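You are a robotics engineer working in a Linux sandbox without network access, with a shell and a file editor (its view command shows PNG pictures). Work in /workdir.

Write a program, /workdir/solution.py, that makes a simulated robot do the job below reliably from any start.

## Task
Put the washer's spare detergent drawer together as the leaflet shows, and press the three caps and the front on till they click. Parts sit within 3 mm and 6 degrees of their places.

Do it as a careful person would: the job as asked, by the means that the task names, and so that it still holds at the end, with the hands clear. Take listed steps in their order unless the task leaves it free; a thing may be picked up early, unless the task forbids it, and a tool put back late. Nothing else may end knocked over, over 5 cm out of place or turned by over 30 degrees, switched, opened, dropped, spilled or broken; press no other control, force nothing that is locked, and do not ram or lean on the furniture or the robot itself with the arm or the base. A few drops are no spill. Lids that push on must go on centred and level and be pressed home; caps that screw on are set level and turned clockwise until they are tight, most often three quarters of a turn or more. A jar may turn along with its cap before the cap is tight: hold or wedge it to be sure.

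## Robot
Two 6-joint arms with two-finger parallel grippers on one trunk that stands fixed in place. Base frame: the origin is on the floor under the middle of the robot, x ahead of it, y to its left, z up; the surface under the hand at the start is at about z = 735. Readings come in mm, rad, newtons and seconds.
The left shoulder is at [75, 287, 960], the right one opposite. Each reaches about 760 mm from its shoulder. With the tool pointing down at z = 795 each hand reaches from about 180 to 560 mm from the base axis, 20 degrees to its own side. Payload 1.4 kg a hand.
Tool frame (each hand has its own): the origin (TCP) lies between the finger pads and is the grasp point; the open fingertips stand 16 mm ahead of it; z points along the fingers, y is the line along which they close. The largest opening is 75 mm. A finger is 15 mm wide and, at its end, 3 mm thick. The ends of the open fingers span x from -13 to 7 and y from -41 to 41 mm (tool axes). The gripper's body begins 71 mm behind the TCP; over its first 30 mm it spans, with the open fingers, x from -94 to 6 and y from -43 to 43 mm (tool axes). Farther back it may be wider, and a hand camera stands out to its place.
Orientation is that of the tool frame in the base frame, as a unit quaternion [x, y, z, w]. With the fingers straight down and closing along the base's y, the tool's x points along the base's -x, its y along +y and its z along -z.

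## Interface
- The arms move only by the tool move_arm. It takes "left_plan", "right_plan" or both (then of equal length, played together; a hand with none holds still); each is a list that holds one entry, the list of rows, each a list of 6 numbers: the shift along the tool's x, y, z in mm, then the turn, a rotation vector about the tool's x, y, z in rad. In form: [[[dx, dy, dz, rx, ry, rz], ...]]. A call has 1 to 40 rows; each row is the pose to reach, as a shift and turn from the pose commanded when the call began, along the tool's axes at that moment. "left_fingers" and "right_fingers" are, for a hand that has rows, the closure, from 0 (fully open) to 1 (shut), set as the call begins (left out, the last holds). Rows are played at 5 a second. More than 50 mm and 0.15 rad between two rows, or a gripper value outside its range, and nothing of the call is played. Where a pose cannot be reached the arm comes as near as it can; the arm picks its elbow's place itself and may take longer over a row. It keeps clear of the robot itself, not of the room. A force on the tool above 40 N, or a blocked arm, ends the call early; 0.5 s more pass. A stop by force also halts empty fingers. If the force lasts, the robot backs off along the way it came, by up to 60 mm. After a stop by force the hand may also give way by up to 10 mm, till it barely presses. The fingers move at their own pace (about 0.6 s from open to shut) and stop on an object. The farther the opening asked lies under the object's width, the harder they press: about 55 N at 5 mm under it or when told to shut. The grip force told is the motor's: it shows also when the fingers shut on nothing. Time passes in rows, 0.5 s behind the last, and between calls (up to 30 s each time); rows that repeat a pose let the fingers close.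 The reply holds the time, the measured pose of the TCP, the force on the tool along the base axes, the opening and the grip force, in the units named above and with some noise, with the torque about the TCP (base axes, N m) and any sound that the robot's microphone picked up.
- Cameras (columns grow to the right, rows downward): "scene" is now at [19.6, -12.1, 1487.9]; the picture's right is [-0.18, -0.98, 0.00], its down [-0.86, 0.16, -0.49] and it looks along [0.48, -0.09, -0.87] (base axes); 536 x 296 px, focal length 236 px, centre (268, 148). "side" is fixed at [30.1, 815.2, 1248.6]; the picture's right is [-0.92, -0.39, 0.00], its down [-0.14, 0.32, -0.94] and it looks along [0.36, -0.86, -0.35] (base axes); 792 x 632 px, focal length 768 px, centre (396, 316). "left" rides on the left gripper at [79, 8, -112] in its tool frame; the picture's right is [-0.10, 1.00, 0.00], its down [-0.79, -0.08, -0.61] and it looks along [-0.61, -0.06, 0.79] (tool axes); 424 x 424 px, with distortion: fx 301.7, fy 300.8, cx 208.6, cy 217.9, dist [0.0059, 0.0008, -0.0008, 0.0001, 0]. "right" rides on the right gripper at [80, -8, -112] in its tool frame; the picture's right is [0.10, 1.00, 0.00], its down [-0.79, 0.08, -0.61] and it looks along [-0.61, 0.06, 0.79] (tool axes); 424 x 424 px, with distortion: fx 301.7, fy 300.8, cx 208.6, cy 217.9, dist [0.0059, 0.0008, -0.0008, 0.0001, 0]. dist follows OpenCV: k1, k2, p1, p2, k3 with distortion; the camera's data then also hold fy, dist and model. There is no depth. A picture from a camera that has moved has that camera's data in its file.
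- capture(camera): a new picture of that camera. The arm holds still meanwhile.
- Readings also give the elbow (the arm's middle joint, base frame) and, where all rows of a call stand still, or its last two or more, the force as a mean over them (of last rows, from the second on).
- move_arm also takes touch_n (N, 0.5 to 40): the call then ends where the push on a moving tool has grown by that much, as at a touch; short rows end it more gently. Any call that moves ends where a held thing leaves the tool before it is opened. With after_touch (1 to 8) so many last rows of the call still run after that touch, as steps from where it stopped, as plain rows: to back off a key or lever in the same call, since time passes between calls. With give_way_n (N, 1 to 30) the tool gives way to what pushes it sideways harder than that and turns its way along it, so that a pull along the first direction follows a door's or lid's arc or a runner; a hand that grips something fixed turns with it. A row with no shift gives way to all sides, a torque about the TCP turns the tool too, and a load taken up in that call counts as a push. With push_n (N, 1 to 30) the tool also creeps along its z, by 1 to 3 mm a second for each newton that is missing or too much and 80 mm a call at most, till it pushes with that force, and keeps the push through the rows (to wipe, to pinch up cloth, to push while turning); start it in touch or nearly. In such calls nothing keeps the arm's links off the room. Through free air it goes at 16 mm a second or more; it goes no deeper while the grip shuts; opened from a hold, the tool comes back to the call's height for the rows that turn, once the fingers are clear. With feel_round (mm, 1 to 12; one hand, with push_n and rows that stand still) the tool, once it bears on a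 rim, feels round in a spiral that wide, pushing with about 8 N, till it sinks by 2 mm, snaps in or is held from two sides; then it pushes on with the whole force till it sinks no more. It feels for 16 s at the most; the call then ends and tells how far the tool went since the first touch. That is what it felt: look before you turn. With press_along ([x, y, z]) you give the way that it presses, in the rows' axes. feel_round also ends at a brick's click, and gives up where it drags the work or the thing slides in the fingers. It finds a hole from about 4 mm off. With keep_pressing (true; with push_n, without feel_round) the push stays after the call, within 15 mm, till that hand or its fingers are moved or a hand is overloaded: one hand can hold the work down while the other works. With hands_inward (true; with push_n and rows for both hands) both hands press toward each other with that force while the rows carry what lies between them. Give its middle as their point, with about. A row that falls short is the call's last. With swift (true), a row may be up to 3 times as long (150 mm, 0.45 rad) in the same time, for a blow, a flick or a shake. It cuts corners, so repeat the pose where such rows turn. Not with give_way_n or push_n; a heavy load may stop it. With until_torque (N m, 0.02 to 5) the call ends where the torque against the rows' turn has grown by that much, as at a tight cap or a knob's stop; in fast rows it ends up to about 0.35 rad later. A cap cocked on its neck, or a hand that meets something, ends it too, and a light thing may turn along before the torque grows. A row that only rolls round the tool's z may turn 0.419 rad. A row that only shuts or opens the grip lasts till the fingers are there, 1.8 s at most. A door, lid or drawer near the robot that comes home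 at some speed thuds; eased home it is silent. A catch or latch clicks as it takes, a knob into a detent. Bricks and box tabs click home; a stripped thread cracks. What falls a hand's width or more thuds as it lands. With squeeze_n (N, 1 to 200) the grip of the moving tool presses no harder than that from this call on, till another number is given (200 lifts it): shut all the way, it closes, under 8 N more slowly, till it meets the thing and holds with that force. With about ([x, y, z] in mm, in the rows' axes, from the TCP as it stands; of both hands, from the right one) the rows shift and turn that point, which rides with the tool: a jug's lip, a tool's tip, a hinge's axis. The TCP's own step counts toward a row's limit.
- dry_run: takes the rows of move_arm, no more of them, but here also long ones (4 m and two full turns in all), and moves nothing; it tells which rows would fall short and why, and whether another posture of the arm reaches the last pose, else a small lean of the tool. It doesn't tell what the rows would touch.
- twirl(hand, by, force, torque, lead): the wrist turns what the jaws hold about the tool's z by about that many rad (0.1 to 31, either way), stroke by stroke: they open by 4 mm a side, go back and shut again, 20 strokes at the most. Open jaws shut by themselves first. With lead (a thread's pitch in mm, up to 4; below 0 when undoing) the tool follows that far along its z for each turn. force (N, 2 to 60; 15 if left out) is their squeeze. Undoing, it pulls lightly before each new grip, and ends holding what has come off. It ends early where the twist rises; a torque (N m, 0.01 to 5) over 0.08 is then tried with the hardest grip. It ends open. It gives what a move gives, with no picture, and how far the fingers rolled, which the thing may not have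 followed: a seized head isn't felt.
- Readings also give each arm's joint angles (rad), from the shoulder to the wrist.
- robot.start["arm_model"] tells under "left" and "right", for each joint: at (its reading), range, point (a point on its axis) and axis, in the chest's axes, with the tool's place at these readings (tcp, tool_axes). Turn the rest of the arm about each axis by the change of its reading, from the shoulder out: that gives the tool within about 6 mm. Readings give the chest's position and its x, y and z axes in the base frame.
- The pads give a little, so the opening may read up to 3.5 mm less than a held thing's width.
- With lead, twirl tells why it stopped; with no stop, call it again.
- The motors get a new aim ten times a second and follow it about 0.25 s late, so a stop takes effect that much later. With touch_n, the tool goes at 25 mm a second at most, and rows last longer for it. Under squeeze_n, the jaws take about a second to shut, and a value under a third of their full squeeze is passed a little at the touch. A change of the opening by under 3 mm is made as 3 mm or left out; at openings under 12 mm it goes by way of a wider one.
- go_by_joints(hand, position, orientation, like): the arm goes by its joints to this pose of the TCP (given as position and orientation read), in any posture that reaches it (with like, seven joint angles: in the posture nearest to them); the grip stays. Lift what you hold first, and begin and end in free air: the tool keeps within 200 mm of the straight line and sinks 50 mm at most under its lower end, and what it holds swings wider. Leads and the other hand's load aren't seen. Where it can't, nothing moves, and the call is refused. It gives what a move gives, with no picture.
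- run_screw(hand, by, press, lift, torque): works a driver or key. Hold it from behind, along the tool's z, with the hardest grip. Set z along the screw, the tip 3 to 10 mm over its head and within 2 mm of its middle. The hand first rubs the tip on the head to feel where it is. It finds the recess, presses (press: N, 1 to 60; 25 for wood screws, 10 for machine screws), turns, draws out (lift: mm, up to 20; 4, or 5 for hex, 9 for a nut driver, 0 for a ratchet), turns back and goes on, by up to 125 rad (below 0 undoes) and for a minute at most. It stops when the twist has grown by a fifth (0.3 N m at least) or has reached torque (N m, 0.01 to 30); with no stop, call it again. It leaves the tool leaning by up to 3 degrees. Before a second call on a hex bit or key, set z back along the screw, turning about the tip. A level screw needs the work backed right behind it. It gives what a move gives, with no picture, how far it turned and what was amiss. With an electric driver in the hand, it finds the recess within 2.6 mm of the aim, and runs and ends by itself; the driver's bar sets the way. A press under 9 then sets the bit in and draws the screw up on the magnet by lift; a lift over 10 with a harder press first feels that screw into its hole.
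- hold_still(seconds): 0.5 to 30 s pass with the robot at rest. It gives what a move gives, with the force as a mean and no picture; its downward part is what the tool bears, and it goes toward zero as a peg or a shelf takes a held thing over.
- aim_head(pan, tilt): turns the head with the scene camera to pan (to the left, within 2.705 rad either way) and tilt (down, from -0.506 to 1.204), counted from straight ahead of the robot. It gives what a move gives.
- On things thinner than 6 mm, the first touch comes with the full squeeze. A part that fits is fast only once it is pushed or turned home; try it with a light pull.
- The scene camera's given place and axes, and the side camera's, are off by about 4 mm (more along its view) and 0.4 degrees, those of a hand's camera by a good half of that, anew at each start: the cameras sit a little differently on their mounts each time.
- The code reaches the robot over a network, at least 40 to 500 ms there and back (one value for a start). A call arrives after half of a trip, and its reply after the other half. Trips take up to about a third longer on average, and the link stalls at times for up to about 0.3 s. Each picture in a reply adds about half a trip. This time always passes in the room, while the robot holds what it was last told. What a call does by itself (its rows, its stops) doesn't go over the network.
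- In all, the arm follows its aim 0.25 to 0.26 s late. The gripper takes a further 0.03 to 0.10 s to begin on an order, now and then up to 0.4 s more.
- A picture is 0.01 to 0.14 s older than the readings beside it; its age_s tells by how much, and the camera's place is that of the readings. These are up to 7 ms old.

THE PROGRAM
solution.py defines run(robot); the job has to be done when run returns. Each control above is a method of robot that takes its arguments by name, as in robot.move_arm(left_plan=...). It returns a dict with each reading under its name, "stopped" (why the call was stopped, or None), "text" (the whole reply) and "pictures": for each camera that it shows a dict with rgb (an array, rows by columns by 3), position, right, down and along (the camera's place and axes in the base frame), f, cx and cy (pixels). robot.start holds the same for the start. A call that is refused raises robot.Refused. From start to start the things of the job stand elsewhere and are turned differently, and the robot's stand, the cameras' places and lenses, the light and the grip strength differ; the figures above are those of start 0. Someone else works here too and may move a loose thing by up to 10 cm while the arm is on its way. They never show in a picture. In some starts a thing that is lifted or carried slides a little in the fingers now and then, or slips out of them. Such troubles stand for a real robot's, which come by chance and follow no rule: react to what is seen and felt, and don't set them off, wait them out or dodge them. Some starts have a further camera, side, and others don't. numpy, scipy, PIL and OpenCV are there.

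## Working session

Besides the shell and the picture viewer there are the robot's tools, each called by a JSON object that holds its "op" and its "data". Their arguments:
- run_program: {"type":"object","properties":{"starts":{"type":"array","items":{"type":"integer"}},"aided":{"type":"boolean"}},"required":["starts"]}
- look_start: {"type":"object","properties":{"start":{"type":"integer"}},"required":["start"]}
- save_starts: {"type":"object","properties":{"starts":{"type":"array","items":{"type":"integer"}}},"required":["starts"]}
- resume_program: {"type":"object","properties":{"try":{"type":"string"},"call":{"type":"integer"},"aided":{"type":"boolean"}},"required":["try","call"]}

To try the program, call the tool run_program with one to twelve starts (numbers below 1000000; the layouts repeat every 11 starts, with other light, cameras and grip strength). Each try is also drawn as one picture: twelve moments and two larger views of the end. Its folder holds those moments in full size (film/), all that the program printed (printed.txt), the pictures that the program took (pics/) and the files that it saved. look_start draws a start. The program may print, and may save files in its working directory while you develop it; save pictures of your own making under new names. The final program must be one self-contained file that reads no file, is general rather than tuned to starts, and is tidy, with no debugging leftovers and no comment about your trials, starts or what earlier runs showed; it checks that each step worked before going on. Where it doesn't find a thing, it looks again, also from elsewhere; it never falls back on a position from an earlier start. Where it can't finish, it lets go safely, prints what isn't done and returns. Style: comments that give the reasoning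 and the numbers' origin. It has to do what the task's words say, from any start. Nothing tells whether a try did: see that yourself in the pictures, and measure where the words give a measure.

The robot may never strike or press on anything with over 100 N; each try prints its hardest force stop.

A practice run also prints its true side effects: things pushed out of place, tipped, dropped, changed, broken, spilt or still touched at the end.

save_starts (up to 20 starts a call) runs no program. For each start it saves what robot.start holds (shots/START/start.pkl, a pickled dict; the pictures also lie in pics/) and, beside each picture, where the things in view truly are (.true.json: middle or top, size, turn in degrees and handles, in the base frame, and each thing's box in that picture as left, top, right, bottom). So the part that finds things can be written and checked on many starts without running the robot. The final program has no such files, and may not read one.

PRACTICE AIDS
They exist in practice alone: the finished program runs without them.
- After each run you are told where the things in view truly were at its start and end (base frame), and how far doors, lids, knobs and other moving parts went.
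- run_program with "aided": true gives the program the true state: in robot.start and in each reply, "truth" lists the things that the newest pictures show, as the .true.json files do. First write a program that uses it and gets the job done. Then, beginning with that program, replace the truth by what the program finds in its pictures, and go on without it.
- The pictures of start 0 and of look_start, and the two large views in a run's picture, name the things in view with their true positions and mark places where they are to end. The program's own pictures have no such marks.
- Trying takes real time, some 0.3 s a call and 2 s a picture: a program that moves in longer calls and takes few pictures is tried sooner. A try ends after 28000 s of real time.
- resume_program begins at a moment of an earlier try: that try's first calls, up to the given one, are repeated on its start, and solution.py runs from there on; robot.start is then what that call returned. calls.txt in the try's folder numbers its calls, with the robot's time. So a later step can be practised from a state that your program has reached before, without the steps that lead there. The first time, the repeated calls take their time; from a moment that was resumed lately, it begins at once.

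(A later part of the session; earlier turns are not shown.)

```bash
cd /workdir && cat src/50_arm.py src/30_view.py
```

```text
# -------------------------------------------------------------------- arms
# Joints: azimuth, shoulder, elbow, wrist pitch, wrist side, roll. The lengths (mm) are
# those of robot.start['arm_model'].

UPPER_ARM, FOREARM, WRIST, BEND = 264., 252.24, 74., 0.24017
TCP = np.array([44., 0, 166.2])                 # from the wrist's centre, in the tool's axes
HIGH = np.array([0, 0, 1.75, 1.25, 0, 0])       # hand drawn in, 26 cm over the table
STIFFNESS = np.array([80., 80, 80, 10, 10, 10]) * 1000      # N mm / rad, from presses on the table
APPROACH = np.array([0.5, 1, 0.6, -1.5, 0.5, 0.5])      # how the joints turn in a fine approach: about straight down
FULL_WIDTH = 75.

# A finger's cuts along the tool's z: (z, least x, thickness), from its outline in the pictures.
FINGER = np.array([(16, -6.2, 2.7), (-10.5, -27, 7.5), (-34, -50, 17.3), (-60, -95, 28)])


class Trouble(Exception):
    """A step didn't go as planned."""


class Blocked(Trouble):
    """No grip on a part leads anywhere."""

    def __init__(self, part):
        super().__init__(f'the {part.name} can\'t be gripped')
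        self.part = part


def finger_solids(width):
    solids = []
    for side in (-1, 1):
        cuts = [box(x, 5.5, side * width / 2, side * (width / 2 + thick), z, z)[::2] for z, x, thick in FINGER]
        solids += [(np.vstack(pair), GREY) for pair in zip(cuts, cuts[1:])]
    return solids


def densify(way):
    """Joint angles along a way, at most 3 degrees apart."""
    parts = [np.linspace(a, b, 2 + int(np.abs(b - a).max() / (3 * DEG)))[1:] for a, b in zip(way, way[1:])]
    return np.vstack([way[0], *parts])


def link_angles(q):
    """How far the upper arm, the forearm and the wrist lean from upright."""
    return np.cumsum(q[..., 1:4], -1) - (0, BEND, 0)


def weight_torque(q):
    """Torque of the arm's weight on each joint (N m), for links of 1.5, 1.0 and 0.9 kg."""
    lean = link_angles(q)
    torque = np.zeros(q.shape)
    torque[..., 3:0:-1] = np.cumsum((np.sin(lean) * (7.9, 4.5, 1.4))[..., ::-1], -1)
    torque[..., 4] = -0.5 * np.sin(q[..., 4]) * np.cos(lean[..., 2])
    return torque


def friction(q):
    """How far each joint trails its command while it moves (measured in free moves)."""
    return ((0.28, 0.37, 0.7, 0.55, 0.75, 0.65) + np.abs(weight_torque(q)) * (0, 0.1, 0.05, 0.3, 0.2, 0)) * DEG


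class Arm:
    """An arm's kinematics, its errors and its plain moves.

    The errors are five sets of six: joint offsets, sag under weight, a shift and turn of
    the hand along the room's axes, gear play, and what each move adds by chance. Their
    spreads come from comparing readings with pictures of the shell from many sides.
    """
    OFFSET, SAG, DRIFT, PLAY, CHANCE = np.arange(30).reshape(5, 6)
    SPREAD = np.r_[np.array([.6, 1.2, .9, 2.2, 1, 2.4, 0, .1, .1, .1, .1, 0]) * DEG,
                   spreads((6, 3, 4), (.7, .4, .4)), np.full(6, .08 * DEG), np.full(6, .04 * DEG)]

    def __init__(self, robot, side, belief):
        self.robot, self.side, self.belief = robot, side, belief
        left = side == 'left'
        self.base = np.array([60, 300 if left else -300, 960.])
        self.signs = np.array([-1, 1, 1, 1, 1, -1] if left else [1, 1, 1, 1, -1, 1])
        self.limits = np.sort(self.from_readings(np.transpose(robot.start['arm_model'][side]['range'])), 0)
        self.parking = HIGH + (85 * DEG * np.sign(self.base[1]), 0, 0, 0, 0, 0)
        self.reply = robot.start
        self.command = self.read_pose()
        self.heading = np.zeros(6)      # the way that each joint moved last
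        self.trim = np.zeros(6)         # what the last fine approach needed beyond friction()
        self.error = np.zeros(30)
        self.error[self.PLAY[0]] = -0.15 * DEG
        self.entries = belief.enrol(self, self.SPREAD)
        mount = inverse(self.command) @ camera_pose(robot.start['pictures'][side])
        self.camera = Node(belief, self, mount, spreads(2.5, 0.25))
        self.aim = None                 # the command that ended the last fine approach
        self.held, self.held_width = None, 0.
        self.snapped = False            # whether a snap was heard since this was last cleared

    def from_readings(self, angles):
        """The third of the seven readings is a dummy; the side joint reads 90 degrees when straight."""
        return (np.delete(angles, 2, -1) - (0, 0, 0, 0, np.pi / 2, 0)) * self.signs

    def read_pose(self):
        axes = Rotation.from_quat(self.reply[self.side + '_orientation']).as_matrix()
        return frame(axes, self.reply[self.side + '_position'])

    @property
    def q(self):
        return self.from_readings(self.reply[self.side + '_joint angles'])

    @property
    def width(self):
        return self.reply[self.side + '_width']

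    @property
    def holding(self):
        """Empty fingers shut to 0; the thinnest part keeps them over 2 mm apart."""
        return self.width > max(1.2, self.held_width - 4)

    def forward(self, q):
        """The tool's pose as it is read at these joint angles."""
        lean = link_angles(q)
        out = 20 + np.sin(lean) @ (UPPER_ARM, FOREARM, WRIST)
        up = np.cos(lean) @ (UPPER_ARM, FOREARM, WRIST)
        axes = rz(q[..., 0]) @ ry(lean[..., 2] - np.pi) @ rx(q[..., 4]) @ DOWN @ rz(q[..., 5])
        wrist = np.stack([out * np.cos(q[..., 0]), out * np.sin(q[..., 0]), up], -1)
        return frame(axes, self.base + wrist + axes @ TCP)

    def backward(self, pose):
        """Joint angles that read as this pose; out of reach, the elbow comes out straight."""
        x, y, z = np.moveaxis(pose[..., :3, 3] - pose[..., :3, :3] @ TCP - self.base, -1, 0)
        azimuth = np.arctan2(y, x)
        axes = rz(-azimuth) @ pose[..., :3, :3]
        lean = np.arctan2(axes[..., 0, 2], axes[..., 2, 2]) % (2 * np.pi)
        out, up = np.hypot(x, y) - 20 - WRIST * np.sin(lean), z - WRIST * np.cos(lean)
        cosine = (out ** 2 + up ** 2 - UPPER_ARM ** 2 - FOREARM ** 2) / (2 * UPPER_ARM * FOREARM)
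        knee = np.arccos(np.clip(cosine, -1, 1))
        shoulder = np.arctan2(out, up) - np.arctan2(FOREARM * np.sin(knee), UPPER_ARM + FOREARM * np.cos(knee))
        return np.stack([azimuth, shoulder, knee + BEND, lean - shoulder - knee - BEND,
                         np.arcsin(np.clip(axes[..., 1, 2], -1, 1)),
                         np.arctan2(axes[..., 1, 0], axes[..., 1, 1])], -1)

    def slack(self, q):
        """The angle left to the nearest joint limit, or to an elbow that is nearly straight."""
        to_limits = np.minimum(q - self.limits[0], self.limits[1] - q).min(-1)
        return np.minimum(to_limits, q[..., 2] - BEND - 0.3)

    def joint_error(self, q, error):
        return (error[..., self.OFFSET] + error[..., self.SAG] * weight_torque(q)
                + error[..., self.PLAY] * self.heading + error[..., self.CHANCE])

    def true_pose(self, q, error=None):
        error = self.error if error is None else error
        pose, drift = self.forward(q + self.joint_error(q, error)), error[..., self.DRIFT]
        return frame(turn(drift[..., 3:]) @ pose[..., :3, :3], pose[..., :3, 3] + drift[..., :3])

    def solve(self, pose):
        """The readings at which the tool truly has this pose."""
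        drift = self.error[self.DRIFT]
        q = self.backward(frame(turn(-drift[3:]) @ pose[..., :3, :3], pose[..., :3, 3] - drift[:3]))
        return q - self.joint_error(q - self.joint_error(q, self.error), self.error)

    @property
    def pose(self):
        return self.true_pose(self.q)

    def slope(self):
        slope = np.zeros((6, len(self.belief.covariance)))
        nudged = self.true_pose(self.q, self.error + 1e-5 * np.eye(30))
        slope[:, self.entries] = to_step(inverse(self.pose) @ nudged).T / 1e-5
        return slope

    def correct(self, step):
        self.error = self.error + step

    def note(self, reply):
        """Takes new readings. The error model fits only nearby: it loses 1 mm in 20 degrees."""
        before, self.reply = self.q, reply
        self.snapped |= any(sound in str(reply.get('heard')) for sound in ('snap', 'click'))
        change = self.q - before
        moved = np.abs(change) > 0.25 * DEG
        self.error[self.CHANCE[moved]] = 0
        self.belief.loosen(self.entries[self.CHANCE[moved]], np.diag(self.SPREAD[self.CHANCE[moved]] ** 2), True)
        self.belief.loosen(self.entries[self.DRIFT], np.diag(spreads(1, 0.15) ** 2) * norm(change) / (20 * DEG))
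        self.heading = np.where(moved, np.sign(change), self.heading)

    def play(self, rows, width=None, **options):
        """Commands these joint angles one after the other."""
        goals = self.forward(np.clip(rows, self.limits[0] + DEG, self.limits[1] - DEG))
        poses = []
        for a, b in zip([self.command, *goals], goals):
            # A row may be 50 mm and 0.15 rad long.
            step = to_step(inverse(a) @ b)
            count = 1 + int(max(norm(step[:3]) / 48, norm(step[3:]) / 0.145))
            poses += list(between(a, b, np.arange(1, count + 1) / count))
        if width is not None:
            options[self.side + '_fingers'] = float(np.clip(1 - width / FULL_WIDTH, 0, 1))
        for first in range(0, len(poses), 40):
            part = np.array(poses[first:first + 40])
            plan = to_step(inverse(self.command) @ part).round(5).tolist()
            self.note(self.robot.move_arm(**{self.side + '_plan': [plan]}, **options))
            self.command = part[-1]
            REPLY(self)  # DEV
            if self.reply['stopped'] or 'out of reach' in self.reply['text']:
                reason = self.reply['stopped'] or 'out of reach'
                self.reset_command()
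                raise Trouble(f'the {self.side} arm halted: {reason}')
            if self.held and not self.holding:
                raise Trouble(f'the {self.held.name} slipped out of the fingers')

    def reset_command(self):
        """After a halt the command is unknown; going by joints to the present pose sets it anew."""
        self.command = self.read_pose()
        try:
            self.note(self.robot.go_by_joints(
                hand=self.side, position=self.command[:3, 3].tolist(), like=self.reply[self.side + '_joint angles'],
                orientation=Rotation.from_matrix(self.command[:3, :3]).as_quat().tolist()))
        except self.robot.Refused:
            pass

    def bend(self, q, force, point):
        """What to add to the joints' commands for a downward force at this point of the tool."""
        heights = carry(self.forward(q[..., None, :] + 1e-5 * np.eye(7, 6)), point[None])[..., 0, 2]
        return force * (heights[..., 6:] - heights[..., :6]) / 1e-5 / STIFFNESS

    def carrying(self, q):
        """Commands that keep the joints at these angles under the held thing's weight."""
        if not self.held:
            return q
        return q - self.bend(q, self.held.weight, carry(self.held.local, self.held.shape.middle[None])[0])

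    def move(self, way, width=None, speed=40.):
        """Goes through these joint angles at `speed` mm a row, leading each joint by its friction."""
        way = densify([self.q, *way])
        poses = self.forward(way)
        steps = to_step(inverse(poses[:-1]) @ poses[1:])
        # 0.003 rad of turn count as one mm of way.
        length = np.cumsum(np.r_[0, np.maximum(norm(steps[:, :3], axis=1), norm(steps[:, 3:], axis=1) / 0.003)])
        count = 2 + int(length[-1] / speed)
        share = np.convolve(np.ones(count) / count, (0.3, 0.4, 0.2, 0.1)).cumsum()      # eased in and out
        rows = np.transpose([np.interp(share * length[-1], length, joint) for joint in way.T])
        lead = friction(rows) * np.clip(np.diff(rows, axis=0, prepend=way[:1]) / (0.05 * DEG), -1, 1)
        lead[-3:] = lead[-4]
        rows = self.carrying(rows)
        self.play([*(rows + lead), rows[-1] + lead[-1], rows[-1]], width)

    def line(self, *poses, speed=15.):
        """Goes straight from pose to pose."""
        legs = [between(a, b, np.linspace(0, 1, 6)[1:]) for a, b in zip([self.pose, *poses], poses)]
        self.move(self.solve(np.concatenate(legs)), speed=speed)

    def settle(self, pose, point, within, tries=2):
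        """Brings `point` of the tool to its place in `pose`, coming from 2 cm higher up.

        Friction leaves a joint anywhere within a degree of its command, but the same slow
        approach repeats to about 0.5 mm, so it is repeated with what it lacked added.
        """
        for attempt in range(tries):
            goal = self.carrying(self.solve(pose))
            lead = friction(goal) * np.sign(APPROACH) + self.trim
            back = np.outer(0.6 ** np.arange(8), -2.4 * DEG * APPROACH)
            first = goal + back[0] - friction(goal) * np.sign(APPROACH)
            self.aim = goal + lead
            self.play([(self.q + first) / 2, first, first, *(goal + back[1:] + lead), self.aim, self.aim])
            lacking = self.solve(pose) - self.q
            self.trim = np.clip(self.trim + 0.6 * np.clip(lacking, -DEG, DEG), -2 * DEG, 2 * DEG)
            miss = carry(self.pose, point[None])[0] - carry(pose, point[None])[0]
            LOG('   settle', miss.round(2), (lacking / DEG).round(2), (self.trim / DEG).round(2))  # DEV
            if np.abs(miss * (1, 1, 0.3)).max() < within and np.abs(lacking).max() < 0.6 * DEG:
                break

    def descend(self, depth):
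        """Goes on from a fine approach, straight down, with the command that served there."""
        line = frame(place=np.outer((0, 0.2, 0.4, 0.6, 0.8, 1, 1), -Z * depth)) @ self.pose
        goals = self.solve(line)
        self.play(self.aim + goals[1:] - goals[0])

    def relax(self, width=None, **options):
        """Takes the command back to where the arm is, and sets the fingers."""
        self.play([self.q] * (2 if width is None else 7), width, **options)

    def press(self, start, way, strongest):
        """From a touch at `start`, presses the fingertips straight down till something snaps.

        The wrist is soft, so each joint is commanded ahead by the bend that the force gives it.
        The force grows by 2.5 N only while nothing yields, lest the arm shoot forward like a
        spring; once the tips have gone all the `way`, 8 N more are enough.
        """
        force, depth, tips = 4., 0., Z * FINGER[0, 0]
        while force <= strongest and not self.snapped:
            q = self.solve(shift(z=-depth - 2) @ start)
            self.play([q + self.bend(q, force - 1, tips), q + self.bend(q, force, tips)])
            before, depth = depth, max(depth, start[2, 3] - self.pose[2, 3])
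            LOG('   press', force, (to_step(inverse(start) @ self.pose) / spreads(1, 1)).round(1), self.reply[self.side + '_wrist_force'], self.snapped)  # DEV
            if depth > way:
                strongest = min(strongest, force + 8)
            if depth < before + 1:
                force += 2.5
            if depth > min(way, 30) + 8:
                break
        q = self.solve(shift(z=-depth) @ start)
        self.play([q + self.bend(q, share * force, tips) for share in (0.6, 0.3, 0.1, 0)])


# ---------------------------------------------------------------- pictures

# For each colour: mean, spread and correlations of log(red/green), log(blue/green) and
# log(green), sampled from the cameras' pictures under varied light.
PALETTE = np.array([
    [-.04, -.17, 5.24, .026, .031, .15, -.3, -.1, .6], [.13, -.28, 5.30, .05, .065, .17, -.8, -.8, .6],
    [.06, -.10, 5.29, .033, .048, .20, -.7, -.5, .6], [.11, -.15, 4.75, .045, .05, .22, -.7, -.5, .4],
    [-.48, -.51, 4.80, .18, .12, .35, .8, .3, .3], [.22, -1.11, 5.0, .075, .31, .33, -.66, -.84, .36],
    [-.34, .32, 4.65, .13, .105, .33, -.86, .5, -.7]]).reshape(-1, 3, 3)
ALIKE = np.eye(len(COLOURS), dtype=np.float32)
ALIKE[WHITE, GREY] = ALIKE[GREY, WHITE] = 0.5       # white in shadow looks like grey in full light
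BEARINGS = 10               # edge directions that the search tells apart
SCATTER = np.outer(np.arange(400), (0.754878, 0.569840)) % 1    # spread evenly over a square


def camera_pose(picture):
    axes = np.transpose([picture['right'], picture['down'], picture['along']])
    return frame(Rotation.from_matrix(axes).as_matrix(), picture['position'])


def blur(image, sigma):
    return cv2.GaussianBlur(image, (0, 0), sigma)


class View:
    """One picture with its lens. `free` marks the pixels that the robot doesn't cover.

    Poses are in the camera's frame; `others` are (shape, pose) of things that may hide one.
    """

    def __init__(self, picture, camera=None):
        self.camera = camera
        self.focal = np.array([picture['f'], picture.get('fy', picture['f'])])
        self.centre = np.array([picture['cx'], picture['cy']]) - 0.5
        self.lens = picture.get('dist', np.zeros(5))
        self.image = blur(picture['rgb'].astype(np.float32), 0.5)
        self.size = np.array(self.image.shape[1::-1])
        self.free = np.ones(self.image.shape[:2], np.uint8)

    def project(self, points):
        """Pixels of points (OpenCV's lens model)."""
        k1, k2, p1, p2 = self.lens[:4]
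        flat = np.clip(points[..., :2] / np.maximum(points[..., 2:], 1), -3, 3)
        r2 = (flat * flat).sum(-1, keepdims=True)
        flat = flat * (1 + k1 * r2 + k2 * r2 * r2 + 2 * flat @ [[p2], [p1]]) + r2 * [p2, p1]
        return flat * self.focal + self.centre

    def ray(self, pixels):
        rays = np.insert((pixels - self.centre) / self.focal, 2, 1, axis=-1)
        rays[..., :2] += (pixels - self.project(rays)) / self.focal
        return unit(rays)

    def read(self, image, pixels):
        u, v = np.moveaxis(np.clip(pixels, 0, self.size - 1).round().astype(int), -1, 0)
        return image[..., v, u]

    def shows(self, pixels):
        return ((pixels > 3) & (pixels < self.size - 4)).all(-1) & (self.read(self.free, pixels) > 0)

    def silhouette(self, corners, pose):
        mask = np.zeros_like(self.free)
        outline = cv2.convexHull(self.project(carry(pose, corners)).round().astype(np.int32))
        return cv2.fillConvexPoly(mask, outline, 1)

    @cached_property
    def colours(self):
        """For each colour, the chance that a pixel has it (Student's t, 5 degrees of freedom)."""
        logs = np.log(self.image + 20) @ np.float32([[1, 0, 0], [-1, -1, 1], [0, 1, 0]])
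        chances = []
        for mean, spread, (a, b, c) in PALETTE:
            root = np.linalg.cholesky(np.outer(spread, spread) * [[1, a, b], [a, 1, c], [b, c, 1]])
            far = (logs - np.float32(mean)) @ np.float32(np.linalg.inv(root).T)
            chances.append((1 + (far * far).sum(-1) / 5) ** -4 / np.float32(root.diagonal().prod()))
        # The added 1 stands for all colours that aren't in the palette.
        return np.array(chances) / (sum(chances) + 1) * self.free

    @cached_property
    def contours(self):
        """For each direction, how much of an edge (0 to 1) runs by a pixel."""
        du, dv = (cv2.Sobel(self.image, -1, *order, scale=1 / 8) for order in ((1, 0), (0, 1)))
        uu, uv, vv = (du * du).sum(-1), (du * dv).sum(-1), (dv * dv).sum(-1)
        maps = []
        for angle in np.arange(BEARINGS) * np.pi / BEARINGS:
            c, s = float(np.cos(angle)), float(np.sin(angle))
            across = np.abs(c * c * uu + 2 * c * s * uv + s * s * vv)
            clean = np.sqrt(across) - 1.5 * np.sqrt(np.abs(uu + vv - across))
            maps.append(blur(np.clip(clean / 12, 0, 1) * self.free, 0.8))
        return np.array(maps)

    def unhidden(self, points, others):
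        clear = np.ones(len(points), bool)
        for other, where in others:
            way = other.hit(inverse(where)[:3, 3], unit(points) @ where[:3, :3])[0]
            clear &= way > norm(points, axis=1) - 3
        return clear

    def edges(self, shape, pose, others=()):
        """Points, lengths, pixels and picture normals of the shape's edges in sight, and for
        each 1 or -1 if its normal points out of or into the shape, 0 at a crease."""
        seen, rim = shape.outline(inverse(pose)[:3, 3])
        points = carry(pose, shape.point[seen])
        pixels = self.project(points)
        along = self.project(points + unit(shape.step[seen]) @ pose[:3, :3].T) - pixels
        # An edge that points at the camera has no direction in the picture.
        keep = self.shows(pixels) & (norm(along, axis=1) * points[:, 2] > 0.3 * self.focal[0])
        keep[keep] = self.unhidden(points[keep], others)
        normals = unit(along[keep])[:, ::-1] * (-1, 1)
        seen, pixels = seen[keep], pixels[keep]
        beside = self.project(carry(pose, (shape.point + shape.n1 + shape.n2)[seen])) - pixels
        outward = np.sign((beside * normals).sum(1)) * rim[keep]
        return shape.point[seen], norm(shape.step[seen], axis=1), pixels, normals, outward

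    def faces(self, shape, pose, others=()):
        """Pixels spread over the shape's faces in sight, their colours, and whether enough of
        it shows for a fit: a fifth, or 5000 pixels."""
        outline = self.project(carry(pose, shape.corners))
        framed = np.clip(outline, 0, self.size)
        pixels = framed.min(0) + SCATTER * np.ptp(framed, axis=0)
        rays = self.ray(pixels)
        way, colours = shape.hit(inverse(pose)[:3, 3], rays @ pose[:3, :3])
        keep = np.isfinite(way) & self.shows(pixels)
        keep[keep] = self.unhidden(rays[keep] * way[keep, None], others)
        area = keep.mean() * np.ptp(framed, axis=0).prod()
        return pixels[keep], colours[keep], area > min(5000, 0.2 * np.isfinite(way).mean() * np.ptp(outline, axis=0).prod())

    def agreement(self, shape, pose, others=(), colours=None):
        """How well (0 to 1) the picture has the shape's colours where the shape would be."""
        pixels, wanted, _ = self.faces(shape, pose, others)
        chances = self.read(self.colours if colours is None else colours, pixels)
        return (chances.T * ALIKE[wanted]).sum() / max(len(pixels), 1)

    def slide(self, shape, poses, reach, others=(), colours=None):
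        """Slides each pose over the picture, by up to `reach` pixels, to where its colours
        and edges suit best. Gives (score, pose), the best first."""
        stride = 1 + reach // 20
        reach -= reach % stride
        colours = np.tensordot(ALIKE, self.colours if colours is None else colours, 1)
        maps = np.pad(np.concatenate([colours, self.contours]), ((0, 0), (reach, reach), (reach, reach)))
        windows = sliding_window_view(maps, (2 * reach + 1,) * 2, (1, 2))[..., ::stride, ::stride]
        found = []
        for pose in poses:
            rims, normals = self.edges(shape, pose, others)[2:4]
            pixels, wanted, _ = self.faces(shape, pose, others)
            if min(len(rims), len(pixels)) < 6:
                continue
            bearings = np.round(np.arctan2(*normals.T[::-1]) / np.pi * BEARINGS).astype(int) % BEARINGS
            score = sum(windows[(layers, *spots.round().astype(int).T[::-1])].mean(0)
                        for layers, spots in ((wanted, pixels), (len(COLOURS) + bearings, rims)))
            move = np.array(np.unravel_index(score.argmax(), score.shape))[::-1] * stride - reach
            # Turned about the camera, a shape keeps its looks.
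            swing = align(self.ray(pixels.mean(0)), self.ray(pixels.mean(0) + move))
            found.append((score.max(), frame(swing) @ pose))
        return sorted(found, key=lambda entry: -entry[0])

    def match(self, pixels, normals, reach):
        """The nearest strong edge across each point: its offset in pixels and a weight."""
        steps = np.arange(-reach - 1.5, reach + 1.6, 0.5)
        lines = pixels[:, None] + steps[:, None] * normals[:, None]
        profile = 0
        for aside in (-1, 0, 1):
            where = (lines + aside * normals[:, None, ::-1] * (1, -1)).astype(np.float32)
            profile += cv2.remap(self.image, where, None, cv2.INTER_CUBIC,
                                 borderMode=cv2.BORDER_REPLICATE) / 3
        slope = norm(profile[:, 2:] - profile[:, :-2], axis=2)
        before, here, after = slope[:, :-2], slope[:, 1:-1], slope[:, 2:]
        # Grain gives slopes of up to 4 levels a pixel; 20 is a plain edge.
        strength = np.where((here > before) & (here >= after) & (here > 4), np.minimum(here / 20, 1), 0)
        offset = steps[2:-2] + 0.25 * (before - after) / np.minimum(before - 2 * here + after, -1e-6)
        best = (strength * np.exp(-0.5 * (steps[2:-2] / (0.6 * reach)) ** 2)).argmax(1)
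        rows = np.arange(len(best))
        return np.where(strength[rows, best] > 0, offset[rows, best], 0), strength[rows, best]

    def fit(self, shape, pose, guess, spread, others=(), reaches=(4, 3, 2, 2)):
        """Pulls a shape's edges onto the picture's, held by `guess` with covariance `spread`.

        Gives the pose, the share of edges that match and the edges' information matrix.
        """
        # Blur makes thin things look up to half a pixel stouter, which mustn't pass for nearness;
        # so the swelling of the outline is a seventh unknown.
        hold, swell = block_diag(np.linalg.inv(spread), 1 / 0.4 ** 2), 0.
        for reach in reaches:
            points, lengths, pixels, normals, outward = self.edges(shape, pose, others)
            if len(points) < 6:
                return guess, 0., np.zeros((6, 6))
            offset, strength = self.match(pixels, normals, reach)
            target = pixels + offset[:, None] * normals
            for _ in range(3):
                seen = carry(pose, points)
                miss = ((self.project(seen) - target) * normals).sum(1) + swell * outward
                pull = np.c_[normals, -(normals * seen[:, :2]).sum(1) / seen[:, 2]]
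                pull = pull * self.focal[0] / seen[:, 2:] @ pose[:3, :3]
                slope = np.c_[pull, np.cross(points, pull), outward]
                # Neighbours err alike: 6 pixels of edge count as one reading good to 0.6.
                weight = (strength * np.minimum(lengths * self.focal[0] / seen[:, 2] / 6, 1)
                          / 0.6 ** 2 / (1 + (miss / (0.3 * reach)) ** 2))
                information = slope.T @ (slope * weight[:, None])
                astray = np.append(to_step(inverse(guess) @ pose), swell)
                step = -np.linalg.solve(information + hold, slope.T @ (weight * miss) + hold @ astray)
                pose, swell = pose @ to_pose(step[:6]), swell + step[6]
        information = (information - np.outer(information[6], information[6]) / (information + hold)[6, 6])[:6, :6]
        self.swell = swell  # DEV
        # A long thing's short ends alone tell how far along it lies, so rare directions count more.
        lengths = lengths / np.sqrt((normals @ normals.T) ** 4 @ lengths)
        share = (strength * np.exp(-0.5 * (miss / 0.7) ** 2)) @ lengths / lengths.sum()
        return pose, share, information
```

{"op": "run_program", "data": {"starts": [0,3,4,7], "aided": true}}

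```text
start 0: the program ran to its end; ended at 1161 s after 518 calls; force stops 0; side effects: none; picture: runs/013_start0/film.png
truly, at the start (base frame, mm): detergent drawer shell middle [445.0, -33.0, 762.0], turned -81.0 degrees; divider middle [454.0, -320.0, 772.0], turned -81.0 degrees; divider middle [463.0, -380.0, 772.0], turned -81.0 degrees; green insert middle [433.0, 139.0, 767.0], turned -148.0 degrees; yellow insert middle [373.0, 229.0, 767.0], turned -90.0 degrees; blue insert middle [556.0, 261.0, 766.0], turned 158.0 degrees; green siphon cap middle [533.0, -504.0, 745.0], turned -20.0 degrees; yellow siphon cap middle [542.0, -306.0, 765.0], turned -81.0 degrees; blue siphon cap middle [459.0, 267.0, 765.0], turned -81.0 degrees; drawer front middle [511.0, -208.0, 761.0], turned -79.0 degrees; washer drawer parts board middle [476.0, -39.0, 745.0], turned -81.0 degrees
truly, at the end (base frame, mm): detergent drawer shell middle [272.0, 1.0, 753.0], turned 101.0 degrees; divider middle [311.0, -47.0, 767.0], turned -79.0 degrees; divider middle [296.0, 37.0, 767.0], turned -79.0 degrees; green insert middle [257.0, -84.0, 762.0], turned 101.0 degrees; yellow insert middle [243.0, -10.0, 762.0], turned 101.0 degrees; blue insert middle [228.0, 63.0, 762.0], turned 101.0 degrees; green siphon cap middle [257.0, -84.0, 778.0], turned -49.0 degrees; yellow siphon cap middle [243.0, -10.0, 778.0], turned -122.0 degrees; blue siphon cap middle [228.0, 63.0, 778.0], turned -35.0 degrees; drawer front middle [478.0, 124.0, 770.0], turned -30.0 degrees; small folded t-shirt middle [308.0, 777.0, 766.0], turned -89.0 degrees; small folded t-shirt middle [307.0, 780.0, 745.0], turned -91.0 degrees
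Not done: front

start 3: the program ran to its end; ended at 1451 s after 719 calls; force stops 0; side effects: none; picture: runs/013_start3/film.png
truly, at the start (base frame, mm): detergent drawer shell middle [453.0, -54.0, 762.0], turned -86.0 degrees; divider middle [437.0, -341.0, 772.0], turned -86.0 degrees; divider middle [441.0, -400.0, 772.0], turned -86.0 degrees; green insert middle [591.0, 0.0, 767.0], turned 137.0 degrees; yellow insert middle [433.0, 187.0, 767.0], turned 9.0 degrees; blue insert middle [582.0, 206.0, 767.0], turned -144.0 degrees; green siphon cap middle [541.0, -433.0, 755.0], turned -177.0 degrees; yellow siphon cap middle [527.0, -335.0, 765.0], turned -86.0 degrees; blue siphon cap middle [494.0, 244.0, 765.0], turned -86.0 degrees; drawer front middle [467.0, -263.0, 770.0], turned -86.0 degrees; washer drawer parts board middle [484.0, -62.0, 745.0], turned -86.0 degrees
truly, at the end (base frame, mm): detergent drawer shell middle [252.0, 336.0, 753.0], turned 52.0 degrees; divider middle [243.0, 274.0, 767.0], turned -128.0 degrees; divider middle [295.0, 341.0, 767.0], turned -128.0 degrees; green insert middle [179.0, 291.0, 762.0], turned 52.0 degrees; yellow insert middle [225.0, 351.0, 762.0], turned -128.0 degrees; blue insert middle [270.0, 410.0, 762.0], turned 53.0 degrees; green siphon cap middle [179.0, 291.0, 778.0], turned -2.0 degrees; yellow siphon cap middle [225.0, 351.0, 778.0], turned -61.0 degrees; blue siphon cap middle [270.0, 410.0, 778.0], turned 143.0 degrees; drawer front middle [331.0, 438.0, 765.0], turned 52.0 degrees; small folded t-shirt middle [308.0, 777.0, 766.0], turned -89.0 degrees; small folded t-shirt middle [307.0, 780.0, 745.0], turned -91.0 degrees
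the right arm halted: out of reach
the front isn't home
the front or its seat is not to be seen
the front isn't home
the front isn't home
the front isn't home
Not done: front

start 4: the program ran to its end; ended at 1316 s after 600 calls; force stops 0; side effects: none; picture: runs/013_start4/film.png
truly, at the start (base frame, mm): detergent drawer shell middle [456.0, -11.0, 762.0], turned -91.0 degrees; divider middle [415.0, -295.0, 772.0], turned -91.0 degrees; divider middle [414.0, -355.0, 772.0], turned -91.0 degrees; green insert middle [381.0, 210.0, 767.0], turned -14.0 degrees; yellow insert middle [454.0, 390.0, 763.0], turned -106.0 degrees; blue insert middle [600.0, -93.0, 767.0], turned 73.0 degrees; green siphon cap middle [486.0, -369.0, 755.0], turned 89.0 degrees; yellow siphon cap middle [505.0, -297.0, 765.0], turned -91.0 degrees; blue siphon cap middle [523.0, 283.0, 765.0], turned -91.0 degrees; drawer front middle [452.0, -221.0, 770.0], turned -91.0 degrees; small orange t-shirt middle [501.0, 568.0, 766.0], its own corners (two of the hem, then the upper outer ends) [[469.0, 557.0, 744.0], [495.0, 550.0, 736.0], [559.0, 482.0, 736.0], [474.0, 668.0, 737.0]], the middle of its top edge [545.0, 585.0, 737.0], 21% lying open; small folded t-shirt middle [308.0, 827.0, 766.0], turned -89.0 degrees; small folded t-shirt middle [307.0, 830.0, 745.0], turned -91.0 degrees
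truly, at the end (base frame, mm): detergent drawer shell middle [283.0, 2.0, 753.0], turned -89.0 degrees; divider middle [252.0, 57.0, 767.0], turned -89.0 degrees; divider middle [252.0, -28.0, 767.0], turned -89.0 degrees; green insert middle [313.0, 84.0, 762.0], turned -89.0 degrees; yellow insert middle [313.0, 9.0, 762.0], turned 90.0 degrees; blue insert middle [313.0, -67.0, 762.0], turned 91.0 degrees; green siphon cap middle [313.0, 84.0, 778.0], turned 126.0 degrees; yellow siphon cap middle [313.0, 9.0, 778.0], turned 108.0 degrees; blue siphon cap middle [326.0, -50.0, 786.0], turned 138.0 degrees; drawer front middle [452.0, -221.0, 770.0], turned -91.0 degrees; small folded t-shirt middle [308.0, 827.0, 766.0], turned -89.0 degrees; small folded t-shirt middle [307.0, 830.0, 745.0], turned -91.0 degrees
the blue cap isn't home
the blue cap doesn't keep still
the blue cap doesn't keep still
the blue cap doesn't keep still
the blue cap isn't rightly between the fingers
Not done: front, blue cap

start 7: the program ran to its end; ended at 1242 s after 572 calls; force stops 0; side effects: none; picture: runs/013_start7/film.png
truly, at the start (base frame, mm): detergent drawer shell middle [504.0, 154.0, 762.0], turned -9.0 degrees; divider middle [498.0, -124.0, 772.0], turned -87.0 degrees; divider middle [501.0, -184.0, 772.0], turned -87.0 degrees; green insert middle [636.0, 313.0, 767.0], turned 71.0 degrees; yellow insert middle [461.0, 503.0, 767.0], turned -175.0 degrees; blue insert middle [641.0, 469.0, 767.0], turned 92.0 degrees; green siphon cap middle [590.0, -288.0, 745.0], turned -85.0 degrees; yellow siphon cap middle [588.0, -120.0, 765.0], turned -87.0 degrees; blue siphon cap middle [553.0, 379.0, 755.0], turned 132.0 degrees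; drawer front middle [530.0, -47.0, 770.0], turned -87.0 degrees; washer drawer parts board middle [550.0, 154.0, 745.0], turned -87.0 degrees
truly, at the end (base frame, mm): detergent drawer shell middle [317.0, 6.0, 753.0], turned -79.0 degrees; divider middle [277.0, 54.0, 767.0], turned -79.0 degrees; divider middle [292.0, -29.0, 767.0], turned -79.0 degrees; green insert middle [331.0, 92.0, 762.0], turned 101.0 degrees; yellow insert middle [346.0, 19.0, 762.0], turned 101.0 degrees; blue insert middle [359.0, -55.0, 762.0], turned 101.0 degrees; green siphon cap middle [331.0, 92.0, 778.0], turned 116.0 degrees; yellow siphon cap middle [346.0, 19.0, 778.0], turned -64.0 degrees; blue siphon cap middle [359.0, -55.0, 778.0], turned 42.0 degrees; drawer front middle [341.0, -120.0, 765.0], turned -79.0 degrees
the front doesn't keep still
The drawer is put together.
```

```bash
cd /workdir/runs && for s in 0 3 4 7; do echo "=== $s"; grep -E "PART|  hop|rests|TROUBLE|BLOCKED|TEXT|END|hooked|went|lowered" 013_start$s/log.txt | sed -n '/PART front/,$p' | cut -c1-170 | head -90; done
```

```text
=== 0
451  997 PART front
453 1004   hop front right 57.7 52.7 lean 46 last False [ 341. -476.  807.]
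455 1008   hop front right 56.6 52.7 lean 46 last False [ 341. -476.  807.]
471 1040   hop front right 37.0 26.6 lean 15 last False [ 316. -486.  807.]
473 1046   hop front right 36.0 26.6 lean 16 last False [ 316. -486.  807.]
489 1077   hop front right 22.3 26.6 lean 45 last False [477. 122. 744.]
491 1086   hop front right 21.5 26.6 lean 45 last False [477. 122. 744.]
509 1145 BLOCKED the front can't be gripped
512 1154 PART front
512 1154 BLOCKED the front can't be gripped
514 1156 PART front
514 1156 BLOCKED the front can't be gripped
516 1159 PART front
516 1159 BLOCKED the front can't be gripped
518 1161 PART front
518 1161 BLOCKED the front can't be gripped
518 1161 END cpu 111 real 1185
=== 3
472  984 PART front
474  990   hop front right 4.7 26.6 lean 2 last True [284. 134. 739.]
476  994   hop front right 3.6 26.6 lean 2 last True [284. 134. 739.]
493 1035    hooked [ 1.5 -7.1  6.2 -1.  -1.3 -0.4]
495 1040    went [ 3.2 -5.2  1.5 -0.9 -0.5 -0.2]
497 1050    went [ 2.1 -4.4 -0.7 -0.6 -0.5 -0.2]
508 1075    hooked [-1.7 -0.3 -8.7  0.1 -0.2 -0. ]
509 1077    went [ -1.5  -0.5 -13.2   0.    0.1  -0.3]
510 1079    lowered [-1.49 -0.55 -1.49  0.04  0.15 -0.21]
513 1084    rests [-0.46  0.18  0.5  -0.11  0.6  -0.17] True
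519 1100       TEXT heard: snap
527 1111       TEXT right hand out of reach, approached as far as the arm can: row 1 (row 1: the arm would meet the robot's body; short by 3.0 mm and 0.0 rad)
530 1115    rests [-0.26  3.51 -3.8   5.34  1.2   1.06] True
530 1115 TROUBLE the front isn't home
534 1127 PART front
534 1127   hop front left 1.9 26.6 lean 5 last True [284. 135. 739.]
536 1133   hop front left 0.8 26.6 lean 4 last True [284. 135. 739.]
548 1162 TROUBLE the front or its seat is not to be seen
560 1199 PART front
586 1263    rests [-0.75  0.18 -0.12  0.53  0.23 -0.37] True
611 1295    rests [-0.72  0.03 -0.13  0.17  0.28 -0.36] True
611 1295 TROUBLE the front isn't home
614 1301 PART front
639 1336    rests [-0.79 -0.16 -0.48 -0.06  0.53 -0.41] True
665 1372    rests [-0.84 -0.15 -0.51 -0.01  0.59 -0.37] True
665 1372 TROUBLE the front isn't home
668 1377 PART front
693 1414    rests [-0.79 -0.11 -0.44  0.02  0.49 -0.36] True
718 1446    rests [-0.8  -0.11 -0.23  0.02  0.48 -0.38] True
718 1446 TROUBLE the front isn't home
719 1450 END cpu 153 real 1582
=== 4
=== 7
514 1074 PART front
516 1082   hop front right 8.6 26.6 lean 14 last True [ 341. -118.  737.]
518 1085   hop front right 8.4 26.6 lean 15 last True [ 341. -118.  737.]
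520 1088   hop front left 40.3 26.6 lean 48 last False [336. 426. 807.]
523 1110   hop front left 40.5 26.6 lean 55 last False [336. 426. 807.]
525 1113   hop front right 31.1 26.6 lean 33 last False [ 357. -302.  735.]
528 1127   hop front left 40.9 26.6 lean 52 last False [336. 426. 807.]
531 1141 TROUBLE the front doesn't keep still
534 1149 PART front
536 1157   hop front right 9.5 26.6 lean 15 last True [ 341. -118.  737.]
538 1175   hop front right 8.7 26.6 lean 15 last True [ 341. -118.  737.]
552 1204    hooked [ 1.2  1.3 -7.6  0.5 -0.5 -0.6]
553 1206    went [  1.7   0.8 -11.8   0.5  -0.4  -0.2]
554 1209    lowered [ 0.89  1.62  1.32  0.55 -0.03 -0.18]
557 1213    rests [ 0.37  0.35  0.71  0.38  0.24 -0.3 ] True
568 1232       TEXT heard: snap
571 1236    rests [-0.1  -0.13  1.31 -0.04  0.17 -0.26] False
572 1242 END cpu 144 real 1285
```

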